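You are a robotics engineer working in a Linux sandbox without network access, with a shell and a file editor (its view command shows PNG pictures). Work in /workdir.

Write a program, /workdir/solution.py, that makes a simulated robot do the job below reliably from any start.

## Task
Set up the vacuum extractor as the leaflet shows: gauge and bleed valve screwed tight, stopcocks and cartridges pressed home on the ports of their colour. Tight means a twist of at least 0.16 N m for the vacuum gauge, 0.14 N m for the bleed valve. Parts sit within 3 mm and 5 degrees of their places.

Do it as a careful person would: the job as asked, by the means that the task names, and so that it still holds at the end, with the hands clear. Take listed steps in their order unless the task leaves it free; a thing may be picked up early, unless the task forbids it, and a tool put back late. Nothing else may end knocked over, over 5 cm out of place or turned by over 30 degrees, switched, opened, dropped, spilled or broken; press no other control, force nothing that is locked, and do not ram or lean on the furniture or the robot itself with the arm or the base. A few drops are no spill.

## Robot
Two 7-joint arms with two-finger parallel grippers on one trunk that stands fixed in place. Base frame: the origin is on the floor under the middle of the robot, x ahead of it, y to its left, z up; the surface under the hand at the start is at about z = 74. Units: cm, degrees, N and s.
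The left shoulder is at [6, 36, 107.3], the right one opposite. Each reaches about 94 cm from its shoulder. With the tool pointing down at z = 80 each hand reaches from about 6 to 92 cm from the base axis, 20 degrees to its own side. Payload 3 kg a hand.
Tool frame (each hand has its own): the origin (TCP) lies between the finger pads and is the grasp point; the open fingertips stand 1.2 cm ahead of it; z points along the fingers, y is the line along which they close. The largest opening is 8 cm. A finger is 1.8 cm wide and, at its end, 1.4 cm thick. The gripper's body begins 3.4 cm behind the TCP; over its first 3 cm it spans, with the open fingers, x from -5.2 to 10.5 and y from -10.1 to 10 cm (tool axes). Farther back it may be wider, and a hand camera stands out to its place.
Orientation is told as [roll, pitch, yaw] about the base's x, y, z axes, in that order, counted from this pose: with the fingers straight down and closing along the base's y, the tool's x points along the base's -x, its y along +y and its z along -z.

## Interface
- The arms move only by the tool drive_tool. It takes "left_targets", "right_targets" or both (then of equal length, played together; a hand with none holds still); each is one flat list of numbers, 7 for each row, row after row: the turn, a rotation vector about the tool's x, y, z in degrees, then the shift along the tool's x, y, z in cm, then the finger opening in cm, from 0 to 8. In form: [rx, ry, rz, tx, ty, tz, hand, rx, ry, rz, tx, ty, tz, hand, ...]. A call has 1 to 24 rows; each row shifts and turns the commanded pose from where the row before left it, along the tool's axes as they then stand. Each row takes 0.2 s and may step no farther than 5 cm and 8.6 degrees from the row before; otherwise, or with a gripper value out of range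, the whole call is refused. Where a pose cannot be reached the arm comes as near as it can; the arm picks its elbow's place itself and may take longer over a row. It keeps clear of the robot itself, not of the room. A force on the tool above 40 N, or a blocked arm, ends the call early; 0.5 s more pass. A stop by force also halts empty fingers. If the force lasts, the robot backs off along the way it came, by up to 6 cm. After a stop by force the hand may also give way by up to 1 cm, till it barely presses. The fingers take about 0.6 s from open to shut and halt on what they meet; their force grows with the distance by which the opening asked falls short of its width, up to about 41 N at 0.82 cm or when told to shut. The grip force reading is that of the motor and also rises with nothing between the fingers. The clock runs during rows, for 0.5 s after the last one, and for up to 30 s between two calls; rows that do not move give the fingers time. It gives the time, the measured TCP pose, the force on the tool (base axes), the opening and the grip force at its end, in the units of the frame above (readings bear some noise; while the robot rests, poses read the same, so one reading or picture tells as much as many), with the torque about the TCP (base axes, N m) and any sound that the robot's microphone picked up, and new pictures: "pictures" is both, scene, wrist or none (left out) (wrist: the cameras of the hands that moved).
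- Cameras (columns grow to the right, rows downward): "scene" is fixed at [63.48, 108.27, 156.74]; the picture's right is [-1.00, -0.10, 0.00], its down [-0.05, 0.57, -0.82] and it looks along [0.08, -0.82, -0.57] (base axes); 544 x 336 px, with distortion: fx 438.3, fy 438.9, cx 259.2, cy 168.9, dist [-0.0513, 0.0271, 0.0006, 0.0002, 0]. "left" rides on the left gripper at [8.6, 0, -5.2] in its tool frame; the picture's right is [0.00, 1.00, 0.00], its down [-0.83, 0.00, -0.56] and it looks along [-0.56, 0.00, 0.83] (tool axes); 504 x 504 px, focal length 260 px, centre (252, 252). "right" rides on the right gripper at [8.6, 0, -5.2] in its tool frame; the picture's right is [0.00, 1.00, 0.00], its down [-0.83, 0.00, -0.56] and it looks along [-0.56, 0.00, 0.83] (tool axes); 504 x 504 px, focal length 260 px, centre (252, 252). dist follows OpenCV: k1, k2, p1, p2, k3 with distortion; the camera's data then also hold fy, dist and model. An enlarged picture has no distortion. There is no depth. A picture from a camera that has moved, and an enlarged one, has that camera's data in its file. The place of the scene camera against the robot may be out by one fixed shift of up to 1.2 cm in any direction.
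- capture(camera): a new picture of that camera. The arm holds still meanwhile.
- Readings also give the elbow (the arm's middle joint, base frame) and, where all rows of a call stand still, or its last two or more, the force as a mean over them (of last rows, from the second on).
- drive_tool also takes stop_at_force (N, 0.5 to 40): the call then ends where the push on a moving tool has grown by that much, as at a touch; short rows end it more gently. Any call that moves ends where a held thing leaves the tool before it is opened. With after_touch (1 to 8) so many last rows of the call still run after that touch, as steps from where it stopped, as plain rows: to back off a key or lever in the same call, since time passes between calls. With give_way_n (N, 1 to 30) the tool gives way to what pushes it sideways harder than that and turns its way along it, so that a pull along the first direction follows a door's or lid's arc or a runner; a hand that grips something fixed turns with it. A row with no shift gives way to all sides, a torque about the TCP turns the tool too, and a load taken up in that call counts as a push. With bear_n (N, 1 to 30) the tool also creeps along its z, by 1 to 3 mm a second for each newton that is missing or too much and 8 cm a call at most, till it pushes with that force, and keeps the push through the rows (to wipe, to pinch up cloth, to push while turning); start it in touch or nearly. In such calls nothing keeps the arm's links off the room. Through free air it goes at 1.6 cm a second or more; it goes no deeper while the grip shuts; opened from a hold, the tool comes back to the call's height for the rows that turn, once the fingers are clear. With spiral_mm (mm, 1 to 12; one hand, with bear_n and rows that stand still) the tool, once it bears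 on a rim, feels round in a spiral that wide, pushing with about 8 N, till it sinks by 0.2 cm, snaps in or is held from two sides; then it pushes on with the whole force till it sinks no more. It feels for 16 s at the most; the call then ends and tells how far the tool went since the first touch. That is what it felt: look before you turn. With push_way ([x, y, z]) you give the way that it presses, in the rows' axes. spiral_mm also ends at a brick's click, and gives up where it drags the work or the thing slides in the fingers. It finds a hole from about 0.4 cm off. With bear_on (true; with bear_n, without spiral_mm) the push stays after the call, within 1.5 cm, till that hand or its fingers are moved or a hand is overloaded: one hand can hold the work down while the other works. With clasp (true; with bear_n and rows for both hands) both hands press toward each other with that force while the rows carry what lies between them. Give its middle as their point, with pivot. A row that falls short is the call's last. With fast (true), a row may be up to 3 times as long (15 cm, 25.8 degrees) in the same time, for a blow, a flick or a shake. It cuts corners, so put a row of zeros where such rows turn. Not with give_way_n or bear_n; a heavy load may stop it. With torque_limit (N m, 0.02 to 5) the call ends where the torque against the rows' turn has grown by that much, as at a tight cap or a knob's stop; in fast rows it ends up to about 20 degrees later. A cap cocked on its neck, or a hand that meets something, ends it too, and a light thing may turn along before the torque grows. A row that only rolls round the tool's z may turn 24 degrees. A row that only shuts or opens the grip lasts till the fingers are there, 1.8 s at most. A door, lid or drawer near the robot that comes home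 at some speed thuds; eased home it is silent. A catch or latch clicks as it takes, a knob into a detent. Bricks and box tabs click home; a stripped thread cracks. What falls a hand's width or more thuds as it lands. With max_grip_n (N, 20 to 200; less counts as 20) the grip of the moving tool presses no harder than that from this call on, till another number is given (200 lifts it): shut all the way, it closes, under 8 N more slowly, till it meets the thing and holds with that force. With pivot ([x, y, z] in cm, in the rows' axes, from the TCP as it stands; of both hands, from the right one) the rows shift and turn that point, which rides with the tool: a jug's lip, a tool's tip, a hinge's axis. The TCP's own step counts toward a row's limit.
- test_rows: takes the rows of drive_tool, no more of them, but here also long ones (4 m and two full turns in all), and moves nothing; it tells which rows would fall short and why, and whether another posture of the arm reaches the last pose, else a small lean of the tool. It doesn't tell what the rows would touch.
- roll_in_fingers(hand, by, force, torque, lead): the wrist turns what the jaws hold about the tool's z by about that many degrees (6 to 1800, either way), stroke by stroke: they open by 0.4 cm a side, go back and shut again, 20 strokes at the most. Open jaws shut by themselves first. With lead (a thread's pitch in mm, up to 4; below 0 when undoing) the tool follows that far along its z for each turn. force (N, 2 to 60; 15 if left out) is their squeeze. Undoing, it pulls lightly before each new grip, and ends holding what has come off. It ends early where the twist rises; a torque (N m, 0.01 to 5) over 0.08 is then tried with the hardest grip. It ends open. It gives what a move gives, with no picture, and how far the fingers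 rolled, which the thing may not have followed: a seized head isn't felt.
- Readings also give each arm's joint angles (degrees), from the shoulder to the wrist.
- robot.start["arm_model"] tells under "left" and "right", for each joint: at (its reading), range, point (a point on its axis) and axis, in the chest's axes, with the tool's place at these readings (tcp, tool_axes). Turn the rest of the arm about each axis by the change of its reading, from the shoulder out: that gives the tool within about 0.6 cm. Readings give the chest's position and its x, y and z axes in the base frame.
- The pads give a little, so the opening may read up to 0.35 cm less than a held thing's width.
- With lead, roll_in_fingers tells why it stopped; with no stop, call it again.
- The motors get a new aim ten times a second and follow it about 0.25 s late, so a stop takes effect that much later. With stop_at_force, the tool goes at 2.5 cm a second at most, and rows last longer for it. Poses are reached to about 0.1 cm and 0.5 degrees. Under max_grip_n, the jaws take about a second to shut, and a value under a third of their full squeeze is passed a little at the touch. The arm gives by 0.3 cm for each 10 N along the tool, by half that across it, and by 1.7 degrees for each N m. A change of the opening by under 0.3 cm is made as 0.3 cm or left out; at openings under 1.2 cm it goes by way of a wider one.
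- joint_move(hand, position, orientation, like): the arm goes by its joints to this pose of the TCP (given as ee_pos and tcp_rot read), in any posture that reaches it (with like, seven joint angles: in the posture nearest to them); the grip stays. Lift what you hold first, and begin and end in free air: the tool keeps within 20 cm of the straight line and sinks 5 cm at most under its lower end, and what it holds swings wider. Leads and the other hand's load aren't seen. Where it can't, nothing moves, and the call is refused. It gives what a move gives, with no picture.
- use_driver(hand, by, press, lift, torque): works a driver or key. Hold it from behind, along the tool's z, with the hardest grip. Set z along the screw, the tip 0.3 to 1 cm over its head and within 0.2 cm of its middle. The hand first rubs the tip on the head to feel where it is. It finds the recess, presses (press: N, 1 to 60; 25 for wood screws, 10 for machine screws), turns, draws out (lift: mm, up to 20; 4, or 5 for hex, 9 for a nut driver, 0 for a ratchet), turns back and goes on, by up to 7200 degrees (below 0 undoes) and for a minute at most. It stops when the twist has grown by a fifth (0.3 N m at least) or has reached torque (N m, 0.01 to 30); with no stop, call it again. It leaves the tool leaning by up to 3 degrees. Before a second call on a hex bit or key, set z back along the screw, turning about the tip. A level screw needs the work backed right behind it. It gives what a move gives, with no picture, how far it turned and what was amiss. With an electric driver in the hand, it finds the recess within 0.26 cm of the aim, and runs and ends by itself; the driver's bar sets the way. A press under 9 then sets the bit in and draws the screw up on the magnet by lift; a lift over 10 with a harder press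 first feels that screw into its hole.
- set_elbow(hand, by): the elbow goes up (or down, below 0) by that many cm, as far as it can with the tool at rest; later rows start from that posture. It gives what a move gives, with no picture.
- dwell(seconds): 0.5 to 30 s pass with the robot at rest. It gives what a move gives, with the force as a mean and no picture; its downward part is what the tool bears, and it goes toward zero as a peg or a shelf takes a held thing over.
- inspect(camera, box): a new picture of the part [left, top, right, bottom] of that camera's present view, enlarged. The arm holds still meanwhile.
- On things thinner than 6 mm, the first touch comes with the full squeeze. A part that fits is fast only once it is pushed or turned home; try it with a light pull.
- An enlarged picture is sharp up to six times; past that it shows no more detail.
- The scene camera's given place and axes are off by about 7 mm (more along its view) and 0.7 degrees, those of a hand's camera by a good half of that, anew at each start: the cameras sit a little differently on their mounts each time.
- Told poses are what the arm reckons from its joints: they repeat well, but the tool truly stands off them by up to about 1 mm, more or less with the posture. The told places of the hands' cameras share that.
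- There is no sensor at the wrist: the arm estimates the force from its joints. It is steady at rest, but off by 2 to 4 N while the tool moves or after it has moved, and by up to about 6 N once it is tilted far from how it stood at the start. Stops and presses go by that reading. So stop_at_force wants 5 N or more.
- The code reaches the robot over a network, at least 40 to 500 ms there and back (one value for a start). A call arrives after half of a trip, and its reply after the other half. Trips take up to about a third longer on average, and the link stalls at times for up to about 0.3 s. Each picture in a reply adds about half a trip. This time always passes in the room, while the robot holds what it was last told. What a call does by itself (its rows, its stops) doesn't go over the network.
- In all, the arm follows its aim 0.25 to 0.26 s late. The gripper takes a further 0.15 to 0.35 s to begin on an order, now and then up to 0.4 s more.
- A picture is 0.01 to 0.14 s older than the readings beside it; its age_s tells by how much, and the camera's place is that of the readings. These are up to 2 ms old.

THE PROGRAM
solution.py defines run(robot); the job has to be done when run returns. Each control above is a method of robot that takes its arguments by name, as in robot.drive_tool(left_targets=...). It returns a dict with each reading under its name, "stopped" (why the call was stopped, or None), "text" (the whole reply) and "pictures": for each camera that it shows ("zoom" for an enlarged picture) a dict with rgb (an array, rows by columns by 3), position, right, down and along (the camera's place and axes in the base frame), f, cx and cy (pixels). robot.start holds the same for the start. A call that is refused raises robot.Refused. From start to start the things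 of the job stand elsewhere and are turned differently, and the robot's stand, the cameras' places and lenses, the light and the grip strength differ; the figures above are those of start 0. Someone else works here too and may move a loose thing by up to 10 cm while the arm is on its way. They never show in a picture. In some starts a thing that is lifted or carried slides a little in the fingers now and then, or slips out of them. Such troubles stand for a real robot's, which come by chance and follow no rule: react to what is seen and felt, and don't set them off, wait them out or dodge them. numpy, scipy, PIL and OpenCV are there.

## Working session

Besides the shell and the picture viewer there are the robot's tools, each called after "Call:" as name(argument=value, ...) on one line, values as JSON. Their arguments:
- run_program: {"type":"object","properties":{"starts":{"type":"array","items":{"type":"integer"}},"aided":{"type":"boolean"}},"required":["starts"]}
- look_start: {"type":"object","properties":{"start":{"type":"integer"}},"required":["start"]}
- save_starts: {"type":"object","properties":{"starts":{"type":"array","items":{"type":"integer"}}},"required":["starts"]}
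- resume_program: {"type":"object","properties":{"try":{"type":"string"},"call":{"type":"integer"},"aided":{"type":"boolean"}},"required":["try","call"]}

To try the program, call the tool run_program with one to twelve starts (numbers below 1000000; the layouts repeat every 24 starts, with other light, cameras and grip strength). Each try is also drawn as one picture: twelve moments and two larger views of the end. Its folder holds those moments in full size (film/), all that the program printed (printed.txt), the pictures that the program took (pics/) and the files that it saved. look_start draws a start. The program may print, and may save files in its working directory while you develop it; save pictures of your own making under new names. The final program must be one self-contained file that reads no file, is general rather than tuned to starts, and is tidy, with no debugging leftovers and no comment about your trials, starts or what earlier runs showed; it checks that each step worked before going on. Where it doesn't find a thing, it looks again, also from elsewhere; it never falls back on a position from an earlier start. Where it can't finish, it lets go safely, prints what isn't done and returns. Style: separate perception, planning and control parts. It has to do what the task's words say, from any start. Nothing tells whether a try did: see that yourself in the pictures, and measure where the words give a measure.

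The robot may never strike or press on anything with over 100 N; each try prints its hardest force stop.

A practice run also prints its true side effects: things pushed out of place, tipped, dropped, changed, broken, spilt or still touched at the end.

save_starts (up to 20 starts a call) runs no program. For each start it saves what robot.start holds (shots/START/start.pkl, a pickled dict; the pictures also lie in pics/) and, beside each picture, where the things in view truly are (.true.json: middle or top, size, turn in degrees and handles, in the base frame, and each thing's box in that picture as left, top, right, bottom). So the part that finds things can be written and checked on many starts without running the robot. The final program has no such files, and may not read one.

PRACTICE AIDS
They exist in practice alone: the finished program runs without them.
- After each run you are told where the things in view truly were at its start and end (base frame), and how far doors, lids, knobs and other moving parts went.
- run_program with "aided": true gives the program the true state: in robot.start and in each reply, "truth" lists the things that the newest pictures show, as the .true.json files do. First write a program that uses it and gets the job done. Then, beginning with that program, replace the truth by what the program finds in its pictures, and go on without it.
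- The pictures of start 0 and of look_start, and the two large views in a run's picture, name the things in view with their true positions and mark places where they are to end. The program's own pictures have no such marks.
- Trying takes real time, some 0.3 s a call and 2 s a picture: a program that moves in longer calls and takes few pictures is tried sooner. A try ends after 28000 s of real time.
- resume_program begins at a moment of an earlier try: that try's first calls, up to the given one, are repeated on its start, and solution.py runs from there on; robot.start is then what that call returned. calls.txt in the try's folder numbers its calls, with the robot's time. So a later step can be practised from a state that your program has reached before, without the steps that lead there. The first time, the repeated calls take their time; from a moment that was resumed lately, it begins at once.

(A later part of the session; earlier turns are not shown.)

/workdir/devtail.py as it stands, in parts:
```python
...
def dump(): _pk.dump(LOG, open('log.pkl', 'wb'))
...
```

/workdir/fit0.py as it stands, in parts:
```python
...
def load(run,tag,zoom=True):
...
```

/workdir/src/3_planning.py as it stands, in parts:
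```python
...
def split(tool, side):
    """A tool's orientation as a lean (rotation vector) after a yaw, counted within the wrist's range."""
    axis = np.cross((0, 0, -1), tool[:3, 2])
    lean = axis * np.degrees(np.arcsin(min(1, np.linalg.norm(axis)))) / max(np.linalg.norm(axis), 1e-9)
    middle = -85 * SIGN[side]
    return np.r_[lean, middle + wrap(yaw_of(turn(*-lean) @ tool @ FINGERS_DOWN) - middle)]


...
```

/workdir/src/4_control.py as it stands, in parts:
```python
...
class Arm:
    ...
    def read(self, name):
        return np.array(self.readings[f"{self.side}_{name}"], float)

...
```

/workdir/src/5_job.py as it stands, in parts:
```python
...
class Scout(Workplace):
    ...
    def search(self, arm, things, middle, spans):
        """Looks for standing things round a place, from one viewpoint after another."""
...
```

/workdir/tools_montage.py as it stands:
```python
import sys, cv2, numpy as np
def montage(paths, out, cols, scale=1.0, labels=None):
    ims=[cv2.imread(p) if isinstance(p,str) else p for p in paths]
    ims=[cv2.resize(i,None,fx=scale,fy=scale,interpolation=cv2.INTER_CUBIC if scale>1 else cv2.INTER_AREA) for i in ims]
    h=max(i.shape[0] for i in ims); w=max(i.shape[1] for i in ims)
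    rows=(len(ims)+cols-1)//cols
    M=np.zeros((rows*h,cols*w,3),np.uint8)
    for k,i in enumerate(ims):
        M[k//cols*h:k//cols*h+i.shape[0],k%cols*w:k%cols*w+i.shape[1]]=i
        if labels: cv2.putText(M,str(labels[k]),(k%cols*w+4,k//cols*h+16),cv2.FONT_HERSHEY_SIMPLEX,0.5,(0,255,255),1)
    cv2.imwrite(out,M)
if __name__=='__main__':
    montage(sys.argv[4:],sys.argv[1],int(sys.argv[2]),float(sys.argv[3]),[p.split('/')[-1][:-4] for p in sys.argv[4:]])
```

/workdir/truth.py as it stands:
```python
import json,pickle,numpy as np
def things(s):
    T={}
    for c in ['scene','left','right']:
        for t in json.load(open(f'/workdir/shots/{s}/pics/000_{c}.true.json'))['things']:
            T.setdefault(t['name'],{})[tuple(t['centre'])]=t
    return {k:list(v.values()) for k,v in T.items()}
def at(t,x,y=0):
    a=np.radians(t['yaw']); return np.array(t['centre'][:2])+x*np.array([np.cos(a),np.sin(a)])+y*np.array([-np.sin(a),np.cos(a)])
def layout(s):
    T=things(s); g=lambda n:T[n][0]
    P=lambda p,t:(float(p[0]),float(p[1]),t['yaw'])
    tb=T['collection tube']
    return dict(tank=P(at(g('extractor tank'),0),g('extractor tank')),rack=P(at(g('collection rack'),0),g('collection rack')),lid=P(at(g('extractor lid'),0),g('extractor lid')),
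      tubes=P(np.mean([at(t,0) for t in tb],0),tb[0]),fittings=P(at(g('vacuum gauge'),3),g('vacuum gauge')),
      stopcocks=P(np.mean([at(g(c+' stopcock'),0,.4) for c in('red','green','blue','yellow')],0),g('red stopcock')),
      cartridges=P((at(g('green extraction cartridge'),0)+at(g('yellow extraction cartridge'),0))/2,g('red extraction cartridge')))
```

```bash
cd /workdir && cat src/5_job.py
```

```text
# ======================================================================
# The job
# ======================================================================

class Workplace:
    """The two arms and the things known to be round them."""

    def __init__(self, robot):
        readings = dict(robot.start)
        self.arms = {side: Arm(robot, side, readings) for side in SIGN}
        self.things = []

    def every(self, kind):
        return [thing for thing in self.things if thing.kind == kind]

    def the(self, kind):
        return self.every(kind)[0]

    def others(self, *things):
        left_out = [part for thing in things for part in thing.family]
        return [thing for thing in self.things if thing not in left_out]

    def travel(self, arm, goal):
        for other in self.arms.values():
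            if other is not arm:
                self.park(other)
        self.follow_route(arm, goal)

    def park(self, arm):
        rest = tool_at((52, 42 * SIGN[arm.side], 110), -30 * SIGN[arm.side])
        if apart(arm.pose, rest)[0] > 2:
            self.follow_route(arm, rest)

    def follow_route(self, arm, goal):
        body = np.vstack([hand_shape(max(arm.jaws, arm.opening)).skin(1.2)]
                         + [apply(part.local, part.shape.skin(1.0)) for part in arm.load])
        far = np.linalg.norm((goal - arm.pose)[:2, 3]) > 5
        floor = BENCH + (TANK_RIM + 1.5 if far else 0)
        arm.move(*route(arm.pose, goal, arm.side, body, self.others(*arm.load), floor))


STANDS = {"left": ("tank", "rack", "tube holder", "fitting holder"),
          "right": ("lid", "stopcock holder", "cartridge holder")}
# The agreement from which one picture is enough to tell where a thing stands.
SURE = {"tank": 0.42, "rack": 0.62, "lid": 0.68, "tube holder": 0.45, "fitting holder": 0.5,
        "stopcock holder": 0.64, "cartridge holder": 0.6}
# Height and radius of a circle that lies on a part's colour.
COLOUR_RING = {"stopcock": (3.49, 0.47), "cartridge": (5.7, 0.82)}


class Scout(Workplace):
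    """Moves the hand cameras about to find and measure things."""

    def view(self, arm, thing, points):
        return arm.look(points, [(other.shape, other.pose) for other in self.others(thing)])

    def search(self, arm, things, middle, spans):
        """Looks for standing things round a place, from one viewpoint after another."""
        sightings, sign = {thing: [] for thing in things}, SIGN[arm.side]
        x, y = np.clip(middle[0] - 2, 55, 71), sign * np.clip(sign * middle[1], 6, 45)
        for dx, dy, yaw in ((0, 0, 0), (-4, 7, -50), (-7, -3, 35), (-8, 4, -120)):
            self.travel(arm, tool_at((x + dx, y + sign * dy, 109), sign * yaw, 15))
            view = arm.look(None, [(part.shape, part.pose) for part in arm.load])
            for thing, earlier in list(sightings.items()):
                mark, pose = search_bench(view, thing.whole, middle, spans)[0]
                if mark > SURE[thing.kind] or any(mark > 0.3 and apart(pose, seen)[0] < 1.5 for seen in earlier):
                    thing.pose = standing(pose)
                    del sightings[thing]
                earlier.append(pose)
            if not sightings:
                return view
        raise Trouble(f"the {next(iter(sightings))} is not to be found")

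    def survey(self, arm, target):
        """Finds the things on the arm's side and calibrates its camera on one of them."""
        things = [Thing(kind, np.eye(4)) for kind in STANDS[arm.side]]
        for thing in things:
            for kind, place in STOCK.get(thing.kind, ()):
                Thing(kind, frame(*place), thing)
        view = self.search(arm, things, (73, 19 * SIGN[arm.side]), (22, 28))
        self.things += [part for thing in things for part in thing.family]
        target = self.the(target)
        for _ in range(3):
            if self.calibrate(arm, target):
                break
            self.search(arm, [target], target.pose[:2, 3], (13, 13))
        else:
            raise Trouble(f"the {arm.side} camera could not be calibrated")
        view.pose = view.told @ arm.correction
        for thing in things:
            if thing is not target:
                thing.pose = fit_standing(view, thing.whole, thing.pose)[1]

    def calibrate(self, arm, thing):
        groups, poses = [], []
        for height, yaws in ((24, (0, -90, -180)), (16, (-180, -90))):
            groups.append([])
            for yaw in yaws:
                self.travel(arm, tool_at(thing.pose[:3, 3] + (0, 0, height), yaw * SIGN[arm.side]))
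                view = arm.look()
                rough = candidates(view, thing.shape, spun(thing.pose, range(-4, 5)), (2.4, 2.4), 0.2)[0]
                groups[-1].append(view)
                poses.append(fit([view], thing.shape, rough, (3, 3, 1, 1, 1, 20), 0.4))
                if agreement([view], thing.shape, poses[-1]) < 0.5:
                    return False
        correction, pose = calibrate(groups, thing.shape, poses)
        if min(agreement([view], thing.shape, pose) for group in groups for view in group) < 0.5:
            return False
        arm.correction, thing.pose = correction, pose
        return True

    def locate(self, arm, thing):
        """Measures where a thing stands, with all that it bears, near its known place."""
        whole = thing.whole
        view = self.view(arm, thing, apply(thing.pose, whole.corners * (1.1, 1.3, 1)))
        mark, pose = fit_standing(view, whole, thing.pose)
        if mark > 0.45:
            thing.pose = fit([view], feet_shape(), pose, STANDING) if thing.kind == "tank" and not thing.load else pose
        return mark, view

    def sight(self, arm, thing, viewpoint):
        """Measures a standing thing from a viewpoint, given in its frame; looks farther if it has been moved."""
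        for _ in range(3):
            self.travel(arm, upright(thing.pose) @ viewpoint)
            before = thing.pose
            mark, view = self.locate(arm, thing)
            if mark < 0.45:
                self.search(arm, [thing], thing.pose[:2, 3], (13, 13))
                raise Moved(f"the {thing} has been moved")
            if apart(before, thing.pose)[0] < 1.2:
                return view
        raise Trouble(f"the {thing} does not keep its place")

    def measure(self, arm, part):
        """Measures from close by where a part stands on what bears it."""
        view = self.view(arm, part, apply(part.pose, part.shape.corners))
        mark, part.pose = best_fit(view, part.shape, [part.pose], (0.3, 0.3, 0.03, 0.3, 0.3, 2), 0.15)
        return mark, view

    def measure_held(self, arm, part):
        view = self.view(arm, part, apply(part.pose, part.shape.corners + (0, 0, -0.5)))
        mark, part.pose = fit_held(view, part.shape, part.pose, arm.pose)
        return mark, view

    def measure_seat(self, arm, base, mouth):
        """Measures from close by where the base lies round the mouth of a seat."""
        spot = base.pose @ mouth
        view = self.view(arm, base, apply(spot, Shape().ring(0, 0, 0, 2.5).points))
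        mark, base.pose = best_fit(view, base.whole, [base.pose], (0.3, 0.3, 0.02, 0.05, 0.05, 0.2), 0.15, upright(spot))
        return mark, view

    def measure_seated(self, arm, part):
        view = self.view(arm, part, apply(part.pose, part.shape.corners))
        rough = candidates(view, part.shape, [part.pose], (0.6, 0.6), 0.06)
        mark, part.pose = best_fit(view, part.shape, [part.pose, *rough], (0.3, 0.3, 0.15, 2, 2, 5), 0.2)
        return mark, view

    def read_colours(self, arm, kind):
        holder = self.the(f"{kind} holder")
        for yaw in (90, 130, 50, 90):
            with suppress(Moved):
                view = self.sight(arm, holder, tool_at((0, -2, 20), yaw, 15))
                for part in holder.load:
                    part.colour = ring_colour(view, part.pose, 0, *COLOUR_RING[kind])
            if {part.colour for part in self.every(kind)} == set(COLOURS):
                return
        raise Trouble(f"the colours in the {holder} are not clear")

    def read_ports(self, arm):
        """Tells the lid's ends apart by the brass boss; gives the place of each colour's port."""
        lid = self.the("lid")
        for yaw in (90, 130, 50, 90):
            with suppress(Moved):
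                view = self.sight(arm, lid, tool_at((0, 0, 19), yaw))
                brass, black = (view.colours(apply(lid.pose, Shape().ring(x, 0, BOSS_TOP, 0.86).points)).sum()
                                for x in BOSSES.values())
                if black > brass:
                    lid.pose = lid.pose @ turn(0, 0, 180)
                ports = {ring_colour(view, lid.pose, x, LID_TOP, 0.95): x for x in PORTS}
                if set(ports) == set(COLOURS):
                    return ports
        raise Trouble("the colours of the ports are not clear")


# How far a part goes down from the mouth of its seat, the push that sends it in, and how much may then be left.
ENTRY = {"rack": (TANK_RIM - TANK_FLOOR, 6, 0.25), "tube": (RACK_SHELF - RACK_BASE, 6, 0.3),
         "lid": (LID_UNDERSIDE, 6, 0.25), "gauge": (STEM, 6, 0.7), "valve": (STEM, 6, 0.88),
         "stopcock": (0.75, 8, 0.45), "cartridge": (0.9, 12, 0.72)}
# Lead in mm and the wrist's twist, which lies above the part's by the friction of the joint.
THREADS = {"gauge": (1.0, 0.34), "valve": (2.0, 0.27)}
PUSH_FITS = ("stopcock", "cartridge")
TRIES = 8


class Fitter(Scout):
    """Takes parts to their seats."""

    def draw_tank(self):
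        """Draws the tank to where both hands reach all its ports."""
        arm, tank = self.arms["left"], self.the("tank")
        for _ in range(TRIES):
            place = plan_tank(tank, self.others(tank))
            if apart(place, tank.pose)[0] < 1.5:
                return
            try:
                self.carry_tank(arm, tank, place)
            except Moved as trouble:
                print(trouble)
            except Trouble as trouble:
                print(trouble)
                self.recover(arm, tank)
        raise Trouble("the tank could not be drawn within reach")

    def carry_tank(self, arm, tank, place):
        arm.jaws = 2.4
        self.sight(arm, tank, raised(tank_grip(np.eye(4)), 9))
        hold = tank_grip(upright(tank.pose))
        arm.move(raised(hold, 2.5))
        arm.move(hold, step=1, stop_at_force=8)
        arm.grip(0)
        tank.put(tank.pose, arm)
        goal = place @ inv(tank.local)
        arm.move(raised(arm.pose, 0.9), step=0.3)
        body = apply(tank.local, tank.shape.skin(1.0))
        arm.move(*route(raised(hold, 0.9), raised(goal, 0.9), arm.side, body, self.others(tank), BENCH, 1.2), step=1.5)
        arm.move(raised(goal, 0.5))
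        arm.move(raised(arm.pose, -0.9), step=0.2)
        tank.put(place, None)
        arm.grip(2.4)
        self.sight(arm, tank, raised(tank_grip(np.eye(4)), 9))

    def take(self, arm, part, seat):
        stand = part.root
        hold = plan_pick(part, seat, arm.side, self.others(part))
        arm.jaws = min(8, WIDTH[part.kind] + 1.1)
        over = inv(stand.pose) @ part.pose @ hold
        self.sight(arm, stand, raised(over, max(8, 15 - over[2, 3])))
        arm.move(*[raised(part.pose @ hold, 3.5)] * 2)
        if self.measure(arm, part)[0] < 0.3:
            raise Trouble(f"the {part} is not in its place")
        goal = upright(part.pose) @ hold
        arm.move(raised(goal, 2.2))
        arm.move(goal, step=1, stop_at_force=7)
        arm.grip(0)
        part.put(part.pose, arm)
        arm.rise(4, 1.0)

    def bring(self, arm, part, base, seat):
        """Carries the part over its seat; gives the seat, turned as the part is to meet it."""
        depth, stand = ENTRY[part.kind][0], base.root
        tool = plan_place(part.kind, part.local, base.pose @ seat, arm.side, self.others(part))[1]
        seat = inv(base.pose) @ tool @ part.local
        self.sight(arm, stand, raised(inv(stand.pose) @ tool, depth + 2) @ frame(-7 if base.kind == "tank" else 0))
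        if base.kind == "tank":
            self.travel(arm, raised(base.pose @ seat @ inv(part.local), depth + 2))
        self.measure_held(arm, part)
        if base.kind != "tank":
            self.measure_seat(arm, base, raised(seat, depth))
        return seat

    def insert(self, arm, part, base, seat, grope):
        depth, push, allowed = ENTRY[part.kind]
        goal = base.pose @ seat @ inv(part.local)
        arm.move(raised(goal, depth + 0.5))
        arm.heard = ""
        arm.feel(raised(goal, -push / 20), step=0.5, stop_at_force=push)
        if grope and (arm.pose - goal)[2, 3] > allowed:
            arm.drive([np.zeros(6)] * 2, bear_n=8, spiral_mm=3, push_way=(-arm.pose[2, :3]).tolist())
            arm.feel(raised(arm.pose, (goal - arm.pose)[2, 3] - push / 20), step=0.5, stop_at_force=push)
        left = (arm.pose - goal)[2, 3]
        if left > allowed and "snap" not in arm.heard:
            arm.rise(depth + 1 - left)
            raise Trouble(f"the {part} stopped {left:.1f} cm short of its seat")

    def press_home(self, arm, part):
        for force in (20, 30):
            if "snap" not in arm.heard:
                arm.feel(raised(arm.pose, -2.4), step=0.15, stop_at_force=force)
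        if "snap" not in arm.heard:
            raise Trouble(f"the {part} did not snap home")

    def install(self, part, base, seat):
        arm, misses = self.arms[SIDE[part.kind]], 0
        for _ in range(TRIES):
            if part.fitted:
                return
            try:
                if part.carrier is not arm:
                    self.take(arm, part, base.pose @ seat)
                seat = self.bring(arm, part, base, seat)
                misses += 1
                self.insert(arm, part, base, seat, misses > 1)
                if part.kind in PUSH_FITS:
                    self.press_home(arm, part)
                part.put(base.pose @ seat, base)
                if part.kind not in THREADS:
                    arm.grip(WIDTH[part.kind] + 0.7)
                elif not arm.screw(*THREADS[part.kind]):
                    raise Trouble(f"the {part} does not get tight")
                arm.rise(4)
                mark = self.measure_seated(arm, part)[0]
                if mark < 0.3 or apart(seat, part.local)[0] > 0.45:
                    raise Trouble(f"the {part} does not sit as it should")
                part.local = frame(*part.local[:2, 3], seat[2, 3], yaw_of(part.local)) if base.kind == "tank" else seat
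                part.fitted = True
            except Moved as trouble:
                print(trouble)
            except Trouble as trouble:
                print(trouble)
                self.recover(arm, part)
        if not part.fitted:
            raise Trouble(f"the {part} could not be fitted")

    def recover(self, arm, part):
        if not (part.carrier is arm and arm.holds(part)):
            raise Trouble("lost")


class Job(Fitter):
    """The leaflet's steps."""

    def __init__(self, robot):
        super().__init__(robot)
        self.ports = {}
        self.steps = [("finding the things", self.find_things), ("the rack", self.fit_rack),
                      ("the tubes", self.fit_tubes), ("the lid", self.fit_lid),
                      ("the gauge and the bleed valve", self.screw_fittings),
                      ("the stopcocks", self.fit_stopcocks), ("the cartridges", self.fit_cartridges)]

    def find_things(self):
        self.survey(self.arms["right"], "lid")
        self.ports = self.read_ports(self.arms["right"])
        self.survey(self.arms["left"], "rack")

    def fit_rack(self):
        self.draw_tank()
        self.install(self.the("rack"), self.the("tank"), frame(0, 0, TANK_FLOOR))

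    def fit_tubes(self):
        for tube, x in zip(self.every("tube"), sorted(PORTS, key=abs)):
            self.install(tube, self.the("rack"), frame(x, 0, RACK_BASE))

    def fit_lid(self):
        self.draw_tank()
        self.install(self.the("lid"), self.the("tank"), frame(0, 0, TANK_RIM - LID_UNDERSIDE))

    def screw_fittings(self):
        for kind, x in BOSSES.items():
            self.install(self.the(kind), self.the("lid"), frame(x, 0, BOSS_TOP - STEM))

    def fit_by_colour(self, kind, height):
        self.read_colours(self.arms[SIDE[kind]], kind)
        for part in sorted(self.every(kind), key=lambda part: self.ports[part.colour]):
            self.install(part, self.the("lid"), frame(self.ports[part.colour], 0, height))

    def fit_stopcocks(self):
        self.fit_by_colour("stopcock", STOPCOCK_FOOT)

    def fit_cartridges(self):
        self.fit_by_colour("cartridge", CARTRIDGE_FOOT)

    def leave(self):
        for arm in self.arms.values():
            self.park(arm)
```

```bash
cd /workdir && cat devtail.py body.py dev.py show.py st2py.py; ls runs runs/020_start31
```

```text
# ---------------------------------------------------------------- dev only
import pickle as _pk, traceback as _tb, time as _time
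LOG = []; NCALL = [0]
def say(arm, tag=''):
    r = arm.readings; h = arm.side
    print(tag, 'call', NCALL[0], 't', r['time'], r[h+'_ee_pos'], r[h+'_tcp_rot'], 'F', r[h+'_ft_force'], 'Tz', r[h+'_wrist_torque'][2], 'o', r[h+'_opening'], r[h+'_finger_force'], (r.get('stopped') or '')[:110], arm.heard)
def keep(view, tag, items=()):
    LOG.append(dict(tag=tag, rgb=cv2.imencode('.jpg', view.rgb, [1, 97, cv2.IMWRITE_JPEG_SAMPLING_FACTOR, cv2.IMWRITE_JPEG_SAMPLING_FACTOR_444])[1].ravel(), told=view.told, pose=view.pose, f=view.focal, centre=view.centre, screens=[(s.solids, p) for s, p in view.screens],
                    marks=[view.project(view.edges(s, p)[0]) for s, p in items], poses=[p for s, p in items], call=NCALL[0]))
def ps(p): return '(%.2f %.2f %.2f | yaw %.2f tilt %.2f)' % (*p[:3, 3], yaw_of(p), tilt_of(p))
def dump(): _pk.dump(LOG, open('log.pkl', 'wb'))
def _wrap(name):
    f = getattr(Job, name)
    def g(self, arm, thing, *a, **k):
        before = thing.pose.copy()
        out = f(self, arm, thing, *a, **k)
        mark, view = out
        d = inv(arm.pose if name == 'measure_held' else upright(before))
        ch = (d @ thing.pose)[:3, 3] - (d @ before)[:3, 3]
        print('  [%d] %s %s %.2f %s change %s rot %s' % (len(LOG), name, thing, mark, ps(thing.pose), ch.round(2), rotvec(d @ thing.pose @ inv(before) @ inv(d)).round(2)))
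        keep(view, f'{name} {thing}', [(thing.whole, thing.pose)]); LOG[-1]['tool'] = arm.pose; LOG[-1]['before'] = before
        return out
    setattr(Job, name, g)
for _n in ('locate', 'measure', 'measure_held', 'measure_seat', 'measure_seated'): _wrap(_n)
_sb = search_bench
def search_bench(view, shape, middle, spans):
    r = _sb(view, shape, middle, spans)
    print('  [%d] search %.2f %s next %.2f' % (len(LOG), r[0][0], ps(r[0][1]), max([b for b, Q in r if apart(Q, r[0][1])[0] > 1] + [0])))
    keep(view, 'search', [(shape, r[0][1])]); return r
_cal = calibrate
def calibrate(groups, shape, poses):
    c, P = _cal(groups, shape, poses)
    print('  calib', c[:3, 3].round(2), rotvec(c).round(2), ps(P), [round(agreement([v], shape, P), 2) for g in groups for v in g]); return c, P
_call = Arm.call
def _c(self, control, **a):
    s = _call(self, control, **a)
    if s or control != 'drive_tool' or self.readings.get('heard'): say(self, '    ' + control[:5] + ' ' + str({k: v for k, v in a.items() if 'targets' not in k and k != 'hand'}) + ' ' + str(self.readings.get('fingers rolled', '') if control != 'drive_tool' else ''))
    self.readings.pop('heard', None)
    return s
Arm.call = _c
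_ins = Job.insert
def _i(self, arm, part, base, seat, grope):
    try: _ins(self, arm, part, base, seat, grope)
    finally: print('    inserted', ps(inv(base.pose @ seat) @ part.pose), 'lean %.0f' % np.linalg.norm(split(arm.pose, arm.side)[:3]), 'yaw %.0f' % split(arm.pose, arm.side)[3], 'o', arm.opening)
Job.insert = _i
class Counted:
    def __init__(s, robot): s.r = robot; s.start = robot.start; s.Refused = robot.Refused
    def __getattr__(s, n):
        def f(**k): NCALL[0] += 1; return getattr(s.r, n)(**k)
        return f
def save_state(J, name='state.pkl'):
    idx = lambda c: J.things.index(c) if c in J.things else (c.side if c is not None else None)
    _pk.dump(dict(things=[(t.kind, t.colour, t.pose.tolist(), idx(t.carrier), t.fitted) for t in J.things], corr=[a.correction.tolist() for a in J.arms.values()], jaws=[a.jaws for a in J.arms.values()], ports=J.ports), open(name, 'wb'))
def load_state(J, S):
    J.things = [Thing(e[0], np.array(e[2])) for e in S['things']]
    for t, (k, c, p, i, f) in zip(J.things, S['things']):
        t.colour, t.fitted = c, f
        if i is not None: t.put(np.array(p), J.arms[i] if isinstance(i, str) else J.things[i])
    for a, c, j in zip(J.arms.values(), S['corr'], S['jaws']): a.correction, a.jaws = np.array(c), j
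    J.ports = S['ports']
_T0 = _time.time()
def mark(J, name):
    print('== %s call %d t %.0f real %.0f cpu %.0f' % (name, NCALL[0], J.arms['left'].readings['time'], _time.time() - _T0, _time.process_time()))
    save_state(J, 'state%d.pkl' % NCALL[0])
_inst = Job.install
def _in(self, part, *a):
    if not part.fitted: mark(self, str(part))
    return _inst(self, part, *a)
Job.install = _in
_dt = Job.draw_tank
def _d(self): mark(self, 'tank'); return _dt(self)
Job.draw_tank = _d
def truths(r, names=('',)):
    return [(t['name'], t['centre'], t['yaw'], t['tilt']) for t in r.get('truth', []) if any(n in t['name'] for n in names)]

def _recover(self, arm, part):
    say(arm, '!! recover'); mark(self, 'recover ' + str(part))
    if part.carrier is arm and arm.holds(part): return
    print('!! believed', ps(part.pose), truths(arm.robot.capture(camera='scene'), [part.kind]))
    keep(arm.look(), 'lost'); spot = arm.pose[:3, 3]
    part.put(part.pose, None); arm.grip(min(8, WIDTH[part.kind] + 1)); arm.rise(4)
    for dx, dy, yaw in ((0, 0, -60), (-5, 5, 0), (-5, -5, -140)):
        self.travel(arm, tool_at((min(spot[0] + dx, 72), spot[1] + dy, 103), yaw * SIGN[arm.side], 20))
        keep(arm.look(None, [(t.shape, t.pose) for t in self.others(part)]), 'lost'); print('!! truth', truths(arm.robot.capture(camera=arm.side), [part.kind]))
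    if part.kind in ('tank', 'rack', 'lid'):
        self.search(arm, [part], part.pose[:2, 3], (15, 15))
    else:
        part.pose = frame(0, 0, 0); part.fitted = True
Job.recover = _recover
def run(robot):
    J = Job(Counted(robot))
    try:
        for name, step in J.steps: step()
        J.leave(); print('DONE')
    except Exception:
        print(_tb.format_exc()[-700:])
        for arm in J.arms.values(): say(arm, 'end'); keep(arm.look(), 'end')
    finally: dump()
"""helpers for offline work: from dev import *"""
import glob,pickle,time
_src=''.join(open(f).read() for f in sorted(glob.glob('/workdir/src/[1-5]_*.py')))
exec(compile(_src,'solution','exec'))
from tools_montage import montage
from truth import layout
def overlay(view,items,gain=1.3,r=14):
    im=cv2.convertScaleAbs(view.rgb[...,::-1],alpha=gain)
    for shape,pose in items:
        for u in view.project(view.edges(shape,pose)[0]): cv2.circle(im,tuple((u*16).astype(int)),r,(255,0,255),-1,cv2.LINE_AA,4)
    return im
def load_view(p):
    v=View.__new__(View); v.rgb=p['rgb'] if p['rgb'].ndim==3 else cv2.imdecode(p['rgb'],1); v.smooth=cv2.GaussianBlur(v.rgb.astype(np.float32),(0,0),0.8)
    v.told,v.pose,v.focal,v.centre=p['told'],p['pose'],p['f'],p['centre']; v.size=np.array(v.rgb.shape[1::-1]); v.fields={}; v.screens=[]
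    for sol,P in p['screens']:
        s=Shape(); s.solids=sol; v.screens.append((s,P))
    return v
def logs(run): return pickle.load(open(glob.glob(f'/workdir/runs/*{run}*/log.pkl')[-1],'rb'))
import sys,pickle,cv2,re,os,glob
from tools_montage import montage
run,pat,cols,scale=sys.argv[1],sys.argv[2],int(sys.argv[3]),float(sys.argv[4])
marks=len(sys.argv)<=5
if os.path.exists('tmp/m.png'): os.remove('tmp/m.png')
L=pickle.load(open(glob.glob(f'runs/*{run}*/log.pkl')[-1],'rb'))
S=[(i,p) for i,p in enumerate(L) if re.search(pat,f"{i}:{p['tag']}")]
def draw(p):
    rgb=p['rgb'] if p['rgb'].ndim==3 else cv2.imdecode(p['rgb'],1)
    im=cv2.convertScaleAbs(rgb[...,::-1],alpha=1.3)
    for m in p.get('marks',[]) if marks else []:
        for u in m: cv2.circle(im,tuple((u*16).astype(int)),12,(255,0,255),-1,cv2.LINE_AA,4)
    return im
montage([draw(p) for i,p in S],'tmp/m.png',cols,scale,[f"{i}:{p['tag']}" for i,p in S])
import pickle,sys
print('STATE =',repr(pickle.load(open(sys.argv[1],'rb'))))
runs:
003_start0
004_start0
005_start0
006_start0
007_start0
008_start0
009_start1
009_start10
009_start13
009_start15
009_start21
009_start3
009_start6
009_start9
010_start4
011_start4
012_start4
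013_start4
014_start4
015_start4
016_start4
017_start0
017_start1
017_start2
017_start3
018_start2
019_start2
020_start25
020_start29
020_start31
020_start32
020_start35
020_start36
020_start37
020_start38
020_start40
020_start41
020_start42
020_start43

runs/020_start31:
calls.txt
film
film.png
log.pkl
pics
printed.txt
solution.py
state102.pkl
state119.pkl
state128.pkl
state139.pkl
state152.pkl
state169.pkl
state185.pkl
state196.pkl
state212.pkl
state222.pkl
state243.pkl
state261.pkl
state279.pkl
state28.pkl
state297.pkl
state317.pkl
state334.pkl
state351.pkl
state368.pkl
state40.pkl
state57.pkl
state76.pkl
state93.pkl
```

```bash
cd /workdir && python - <<'E'
s=open('devtail.py').read()
s=s.replace("LOG = []; NCALL = [0]\n","LOG = []; NCALL = [0]\nimport builtins as _bi\n_lf = []\ndef print(*a):\n    if not _lf: _lf.append(open('log.txt', 'w'))\n    _bi.print(*a, file=_lf[0], flush=True)\n")
open('devtail.py','w').write(s)
E
grep -n -E "tube|recover|slipped|short" runs/020_start31/printed.txt | cut -c1-220 | head -60
```

```text
22:== tube call 57 t 147 real 204 cpu 29
23:  [15] locate tube holder 0.65 (86.00 27.23 74.03 | yaw -92.92 tilt 0.02) change [ 0.02 -0.09  0.04] rot [-0.02  0.    0.09]
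24:  [16] measure tube 0.75 (86.35 33.99 74.54 | yaw -92.92 tilt 0.06) change [-0.02  0.01  0.  ] rot [-0.03  0.04 -0.  ]
26:  [18] measure_held tube 0.42 (66.85 8.45 83.02 | yaw 59.82 tilt 0.90) change [-0.15 -0.1  -0.01] rot [ 0.3  -0.78  0.53]
30:  [20] measure_seated tube 0.65 (66.77 8.49 75.47 | yaw 60.42 tilt 0.15) change [-0.07  0.02  0.05] rot [-0.12  0.01 -0.  ]
31:== tube call 76 t 186 real 246 cpu 32
32:  [21] locate tube holder 0.69 (85.99 27.25 74.03 | yaw -92.93 tilt 0.00) change [-0.03 -0.01 -0.  ] rot [ 0.02  0.01 -0.  ]
33:  [22] measure tube 0.70 (86.15 29.53 74.54 | yaw -92.93 tilt 0.03) change [-0.03  0.05  0.  ] rot [-0.02  0.02  0.  ]
35:  [24] measure_held tube 0.56 (70.58 2.22 83.79 | yaw 61.29 tilt 15.70) change [-1.86  0.01 -1.02] rot [ -0.18 -15.78  -0.69]
39:the tube stopped 6.0 cm short of its seat
40:!! recover call 93 t 218.4 [69.08, 3.12, 91.13] [-0.5, 24.3, -30.5] F [-0.3, -1.7, -4.0] Tz -0.11 o 1.51 42.5  
41:== recover tube call 93 t 218 real 285 cpu 35
43:  [27] measure_held tube 0.78 (67.11 4.11 82.63 | yaw 59.71 tilt 13.76) change [ 1.69 -0.08  0.91] rot [ 0.33 15.54  0.71]
47:  [29] measure_seated tube 0.60 (68.66 3.24 75.46 | yaw 60.24 tilt 0.16) change [-0.02  0.01  0.01] rot [-0.12 -0.01 -0.  ]
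48:== tube call 102 t 232 real 305 cpu 36
49:  [30] locate tube holder 0.71 (85.99 27.26 74.04 | yaw -92.96 tilt 0.01) change [-0.01  0.01  0.01] rot [ 0.    0.01 -0.04]
50:  [31] measure tube 0.71 (85.89 25.01 74.55 | yaw -92.96 tilt 0.05) change [0.   0.01 0.01] rot [-0.01  0.04  0.  ]
52:  [33] measure_held tube 0.42 (66.14 11.78 82.47 | yaw 69.55 tilt 1.00) change [-0.94 -0.03  0.37] rot [-0.02 -1.    0.26]
56:the tube stopped 5.1 cm short of its seat
57:!! recover call 119 t 264.5 [64.75, 12.26, 92.04] [0.5, 10.4, -19.2] F [-3.6, -0.1, -2.3] Tz -0.14 o 1.51 42.2  
58:== recover tube call 119 t 264 real 345 cpu 39
60:  [36] measure_held tube 0.49 (64.97 11.52 83.23 | yaw -40.13 tilt 8.06) change [-0.63 -0.02 -0.33] rot [ 0.16 -7.55  0.37]
65:the tube stopped 5.0 cm short of its seat
66:!! recover call 128 t 295.8 [65.36, 12.61, 91.86] [0.5, 18.3, -129.0] F [-1.3, -0.9, -3.1] Tz -0.4 o 1.51 41.9  
67:== recover tube call 128 t 296 real 389 cpu 40
69:  [39] measure_held tube 0.49 (66.21 11.89 83.13 | yaw 70.27 tilt 4.27) change [-0.7   0.01 -0.2 ] rot [-0.16 -4.3  -0.47]
74:  [41] measure_seated tube 0.15 (65.09 12.25 75.41 | yaw 70.08 tilt 0.70) change [-0.23  0.49 -0.02] rot [-0.2  -0.61  0.  ]
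75:the tube does not sit as it should
76:!! recover call 139 t 327.6 [64.89, 11.79, 88.98] [1.0, 22.7, -17.3] F [-1.9, -0.1, -4.0] Tz -0.19 o 2.32 0.1  
77:== recover tube call 139 t 328 real 431 cpu 42
78:!! believed (65.09 12.25 75.41 | yaw 70.08 tilt 0.70) [('collection tube', [67.0, 8.8, 80.2], 65.0, 0), ('collection tube', [68.9, 3.3, 80.2], 65.0, 0), ('collection tube', [62.4, 12.7, 80.2], 95.0, 0), ('collection t
79:!! truth [('collection tube', [67.0, 8.8, 80.2], 65.0, 0), ('collection tube', [68.9, 3.3, 80.2], 65.0, 0), ('collection tube', [62.4, 12.7, 80.2], 95.0, 0), ('collection tube', [85.6, 20.6, 79.3], -93.0, 0)]
80:!! truth [('collection tube', [67.0, 8.8, 80.2], 65.0, 0), ('collection tube', [68.9, 3.3, 80.2], 65.0, 0), ('collection tube', [62.4, 12.7, 80.2], 95.0, 0), ('collection tube', [85.6, 20.6, 79.3], -93.0, 0)]
81:!! truth [('collection tube', [67.0, 8.8, 80.2], 65.0, 0), ('collection tube', [68.9, 3.3, 80.2], 65.0, 0), ('collection tube', [62.4, 12.7, 80.2], 95.0, 0), ('collection tube', [85.6, 20.6, 79.3], -93.0, 0)]
82:== tube call 152 t 348 real 450 cpu 42
83:  [46] locate tube holder 0.77 (86.00 27.25 74.02 | yaw -92.91 tilt 0.02) change [ 0.01  0.01 -0.02] rot [-0.    0.01  0.05]
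84:  [47] measure tube 0.71 (85.68 20.51 74.53 | yaw -92.91 tilt 0.03) change [-0.01  0.02  0.01] rot [ 0.01  0.01 -0.  ]
86:  [49] measure_held tube 0.72 (70.15 -0.17 82.99 | yaw -20.47 tilt 0.16) change [-0.12  0.02 -0.06] rot [ 0.18 -0.26  0.27]
90:  [51] measure_seated tube 0.62 (70.17 -0.14 75.46 | yaw -20.12 tilt 0.08) change [-0.09  0.08  0.01] rot [-0.03 -0.02 -0.  ]
99:the lid stopped 2.1 cm short of its seat
100:!! recover call 185 t 414.7 [67.84, 6.11, 91.3] [-0.2, 1.3, 19.9] F [-0.9, -0.3, -1.0] Tz -0.28 o 6.87 42.2  
101:== recover lid call 185 t 415 real 535 cpu 49
116:the gauge stopped 0.8 cm short of its seat
117:!! recover call 212 t 480.9 [64.35, 15.8, 92.48] [-0.1, 0.0, -61.8] F [0.2, 0.1, -1.8] Tz -0.08 o 3.89 41.8  
118:== recover gauge call 212 t 481 real 641 cpu 53
```

```bash
cd /workdir && python show.py 020_start31 'measure_held tube' 4 0.95 && cp tmp/m.png tmp/a.png && python show.py 020_start31 'measure_held tube' 4 0.95 n
```

```text
(no output)
```

View /workdir/tmp/a.png

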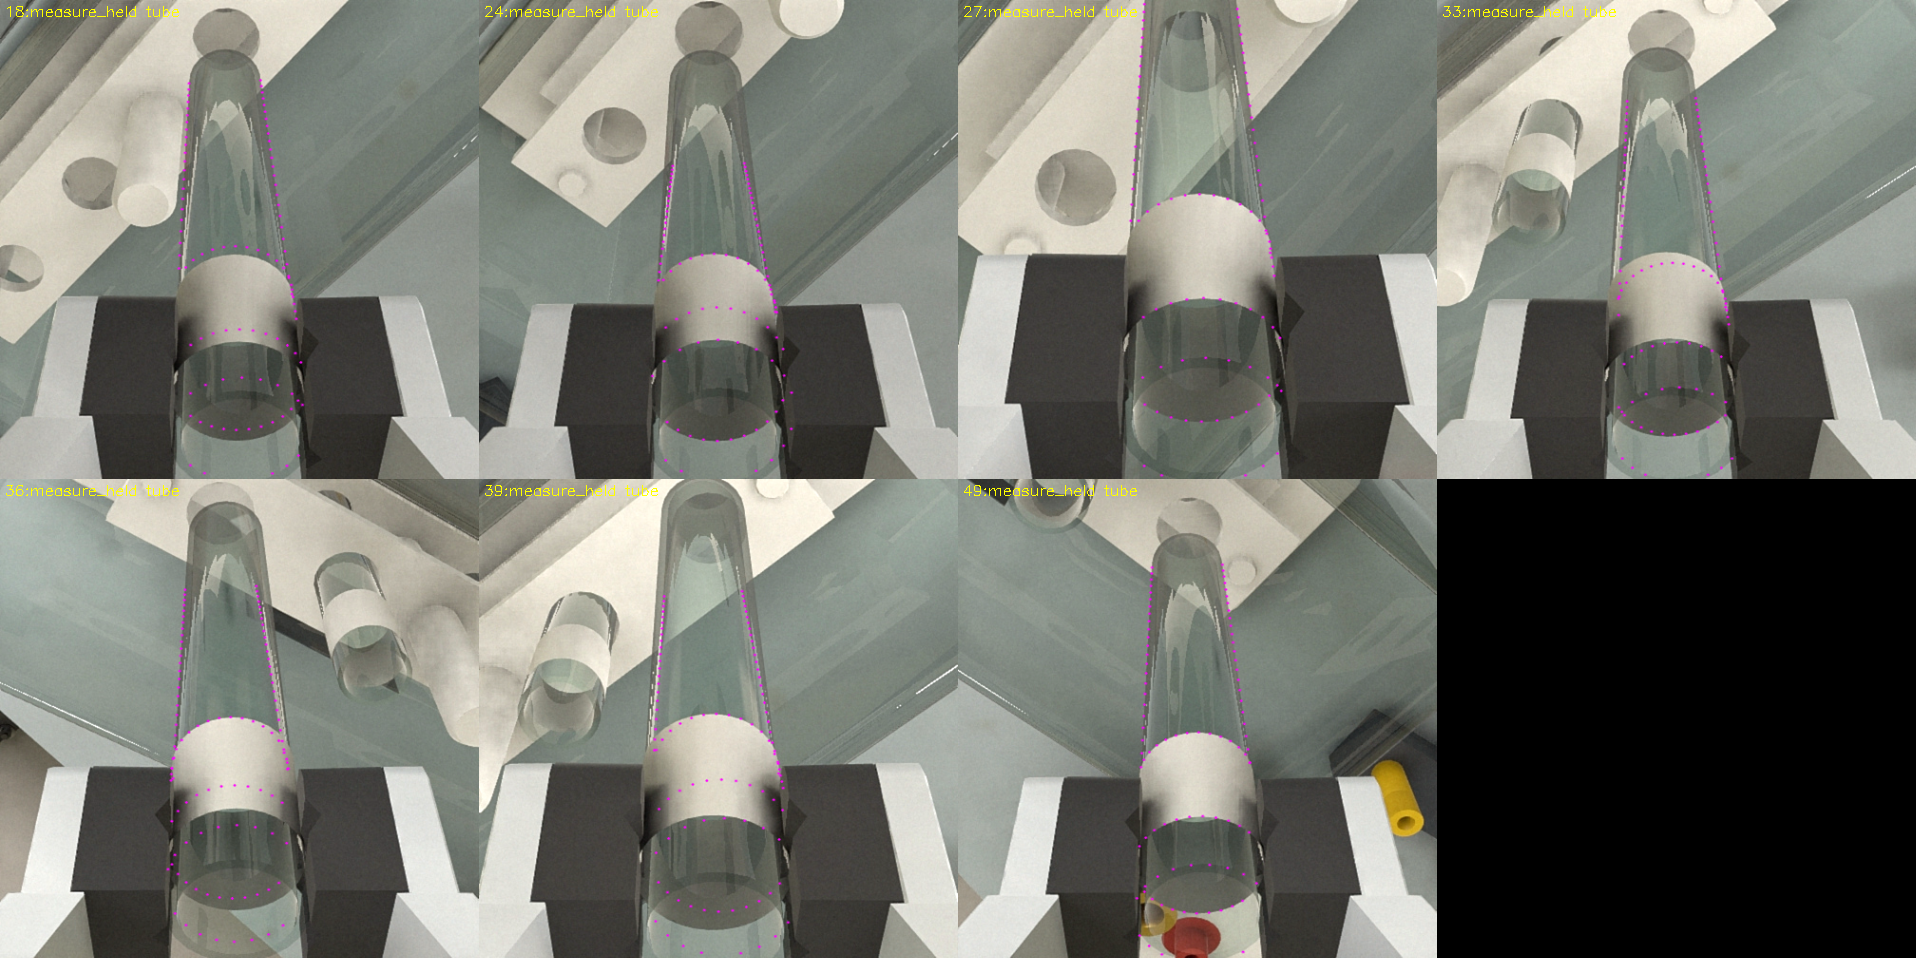

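```bash
cd /workdir && cat > t_held.py <<'E'
from dev import *
import sys
rows=[]
for d in sorted(glob.glob('runs/020_*')):
    L=pickle.load(open(d+'/log.pkl','rb'))
    for i,p in enumerate(L):
        if p['tag'].startswith('measure_held'):
            p['run']=d[-2:]; p['i']=i; rows.append(p)
pickle.dump(rows,open('tmp/held.pkl','wb'))
print(len(rows))
E
python t_held.py; grep -h "measure_held" runs/020_*/printed.txt | awk '{k=$3; if($4 !~ /^[0-9]/){k=$4; m=$5}else{m=$4}; a[k]=a[k]" "m} END{for(k in a)print k, a[k]}'; grep "measure_held" runs/020_*/printed.txt | python -c "
import sys,re
for l in sys.stdin:
    ch=[float(x) for x in re.search(r'change \[(.*?)\]',l).group(1).split()]; ro=[float(x) for x in re.search(r'rot \[(.*?)\]',l).group(1).split()]
    if max(map(abs,ch))>0.3 or max(map(abs,ro))>2.5: print(l[14:16],re.sub(r'\(.*\)','',l.split(':',1)[1]).strip())
"
```

```text
214
stopcock  0.35 0.78 0.57 0.77 0.80 0.71 0.54 0.68 0.83 0.79 0.77 0.86 0.63 0.57 0.63 0.72 0.82 0.67 0.77 0.63 0.81 0.83 0.82 0.81 0.83 0.56 0.76 0.83 0.82 0.81 0.87 0.70 0.75 0.80 0.83 0.84 0.79 0.57 0.86 0.84 0.74 0.81 0.79 0.65 0.71 0.79
gauge  0.63 0.64 0.61 0.59 0.54 0.62 0.57 0.66 0.60 0.72 0.62 0.57
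cartridge  0.77 0.76 0.70 0.73 0.77 0.86 0.79 0.86 0.83 0.89 0.82 0.93 0.71 0.58 0.85 0.72 0.39 0.46 0.81 0.84 0.83 0.73 0.76 0.86 0.82 0.79 0.87 0.84 0.87 0.87 0.85 0.67 0.65 0.70 0.74 0.81 0.81 0.79 0.71 0.70 0.65 0.65 0.61 0.60 0.78 0.86 0.83 0.86 0.79 0.80 0.75 0.65 0.63 0.58 0.64 0.63
lid  0.69 0.78 0.81 0.78 0.71 0.77 0.78 0.82 0.81 0.80 0.77 0.76 0.75 0.78 0.75 0.74 0.79
tube  0.61 0.58 0.39 0.74 0.68 0.69 0.53 0.63 0.42 0.56 0.78 0.42 0.49 0.49 0.72 0.78 0.69 0.71 0.69 0.63 0.69 0.70 0.73 0.81 0.78 0.77 0.71 0.71 0.76 0.64 0.73 0.46 0.57 0.76 0.57 0.58 0.89 0.69 0.70 0.67 0.63 0.52 0.74 0.73 0.71 0.72 0.70 0.64 0.65 0.60 0.77 0.66 0.69 0.71 0.71
valve  0.55 0.67 0.60 0.45 0.57 0.58 0.63 0.59 0.59 0.51 0.58 0.56
rack  0.77 0.75 0.75 0.78 0.82 0.87 0.73 0.73 0.81 0.82 0.81 0.80 0.85 0.85 0.83 0.85
31 [24] measure_held tube 0.56  change [-1.86  0.01 -1.02] rot [ -0.18 -15.78  -0.69]
31 [27] measure_held tube 0.78  change [ 1.69 -0.08  0.91] rot [ 0.33 15.54  0.71]
31 [33] measure_held tube 0.42  change [-0.94 -0.03  0.37] rot [-0.02 -1.    0.26]
31 [36] measure_held tube 0.49  change [-0.63 -0.02 -0.33] rot [ 0.16 -7.55  0.37]
31 [39] measure_held tube 0.49  change [-0.7   0.01 -0.2 ] rot [-0.16 -4.3  -0.47]
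32 [14] measure_held rack 0.87  change [0.03 0.03 0.39] rot [0.02 0.04 0.43]
35 [108] measure_held blue cartridge 0.39  change [-0.47  0.1   0.61] rot [-0.2   3.1  -0.77]
35 [111] measure_held blue cartridge 0.46  change [ 0.54  0.03 -0.51] rot [ 0.25  7.5  -0.65]
35 [114] measure_held blue cartridge 0.81  change [ 0.62  0.02 -1.01] rot [ 0.01 -2.57 -0.09]
37 [20] measure_held rack 0.82  change [-0.05 -0.03  0.61] rot [ 0.04 -0.29  1.08]
37 [106] measure_held green cartridge 0.79  change [ 0.92 -0.01  0.48] rot [0.11 8.32 0.29]
38 [18] measure_held tube 0.46  change [-1.36 -0.01  0.45] rot [-0.06 -4.2   0.01]
38 [21] measure_held tube 0.57  change [ 0.81 -0.02 -0.22] rot [0.04 1.93 0.1 ]
38 [33] measure_held tube 0.57  change [-0.93  0.06 -0.42] rot [ -0.27 -10.74  -0.68]
38 [39] measure_held tube 0.89  change [1.2  0.06 0.63] rot [-0.26 10.18 -0.63]
40 [42] measure_held tube 0.52  change [-1.85  0.08 -1.02] rot [ -0.16 -16.23  -0.12]
40 [45] measure_held tube 0.74  change [ 1.72 -0.03  0.98] rot [ 0.12 16.34  0.25]
41 [76] measure_held green stopcock 0.57  change [-0.13  0.   -0.03] rot [-0.23 -2.87  1.03]
41 [98] measure_held yellow cartridge 0.79  change [ 0.56  0.11 -0.13] rot [-0.79  5.34  0.61]
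41 [101] measure_held yellow cartridge 0.71  change [ 0.49  0.03 -0.08] rot [-0.12  5.37  0.1 ]
41 [107] measure_held yellow cartridge 0.65  change [ 0.51 -0.   -0.22] rot [-0.09  3.53  0.2 ]
41 [110] measure_held yellow cartridge 0.65  change [ 0.43  0.01 -0.17] rot [-0.02  4.97  0.06]
43 [13] measure_held rack 0.85  change [0.03 0.09 0.4 ] rot [-0.27  0.41 -1.53]
43 [88] measure_held red cartridge 0.80  change [ 0.52  0.06 -0.14] rot [-0.33  5.43  0.62]
43 [91] measure_held red cartridge 0.75  change [ 0.36 -0.03 -0.2 ] rot [ 0.01  2.87 -0.03]
43 [94] measure_held red cartridge 0.65  change [ 0.42  0.02 -0.2 ] rot [-0.05  4.91  0.15]
43 [100] measure_held red cartridge 0.58  change [ 0.26  0.   -0.2 ] rot [-0.01  3.03  0.02]
```

```bash
cd /workdir && cat > pick.py <<'E'
"""python pick.py COLS SCALE MARKS run:index ... -> tmp/m.png"""
import sys,pickle,cv2,glob
from tools_montage import montage
cols,scale,marks=int(sys.argv[1]),float(sys.argv[2]),int(sys.argv[3])
ims=[];tags=[];cache={}
for a in sys.argv[4:]:
    run,idx=a.split(':')
    if run not in cache: cache[run]=pickle.load(open(sorted(glob.glob(f'runs/*{run}/log.pkl'))[-1],'rb'))
    for i in idx.split(','):
        p=cache[run][int(i)]
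        im=cv2.convertScaleAbs(cv2.imdecode(p['rgb'],1)[...,::-1],alpha=1.3)
        for m in p.get('marks',[]) if marks else []:
            for u in m: cv2.circle(im,tuple((u*16).astype(int)),12,(255,0,255),-1,cv2.LINE_AA,4)
        ims.append(im);tags.append(f"{run[-7:]} {i}:{p['tag']}")
montage(ims,'tmp/m.png',cols,scale,tags)
E
grep -n "measure_held" runs/020_start25/printed.txt | head -9 | cut -c1-200; grep -h -E "measure_held (stop|.* stop)" runs/020_start25/printed.txt | head -1;  python pick.py 4 0.95 1 start35:108,111,114 start37:106 start38:18,33,39 start25:70
```

```text
16:  [11] measure_held rack 0.77 (79.04 7.11 87.74 | yaw -97.47 tilt 0.19) change [-0.01 -0.06  0.03] rot [0.13 0.11 0.14]
23:  [13] measure_held rack 0.75 (79.16 7.23 87.72 | yaw -97.86 tilt 0.18) change [ 0.01 -0.03 -0.  ] rot [ 0.14  0.06 -0.11]
32:  [15] measure_held rack 0.75 (78.80 7.09 87.66 | yaw -97.50 tilt 0.79) change [ 0.09 -0.05 -0.02] rot [0.21 0.65 0.24]
40:  [20] measure_held tube 0.61 (79.46 9.84 83.05 | yaw -57.00 tilt 0.17) change [-0.07  0.02  0.02] rot [-0.19 -0.11 -0.  ]
49:  [26] measure_held tube 0.58 (78.59 4.39 83.13 | yaw -57.15 tilt 0.28) change [ 0.01 -0.03 -0.02] rot [ 0.16  0.11 -0.25]
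58:  [32] measure_held tube 0.39 (79.77 13.48 83.07 | yaw -47.44 tilt 0.39) change [-0.05  0.04  0.  ] rot [-0.04 -0.14 -0.06]
67:  [38] measure_held tube 0.74 (78.25 0.53 83.04 | yaw -48.04 tilt 0.40) change [ 0.06 -0.01 -0.06] rot [0.25 0.11 0.74]
79:  [46] measure_held lid 0.69 (59.97 7.98 87.75 | yaw -80.01 tilt 0.32) change [-0.04  0.07 -0.02] rot [-0.06 -0.39 -0.07]
86:  [51] measure_held gauge 0.63 (58.44 18.21 90.59 | yaw -80.49 tilt 0.07) change [-0.03  0.02 -0.  ] rot [ 0.03 -0.14 -0.01]
  [64] measure_held red stopcock 0.35 (58.72 14.34 89.64 | yaw -79.32 tilt 0.35) change [ 0.02  0.   -0.03] rot [ 0.21 -0.22 -0.24]
```

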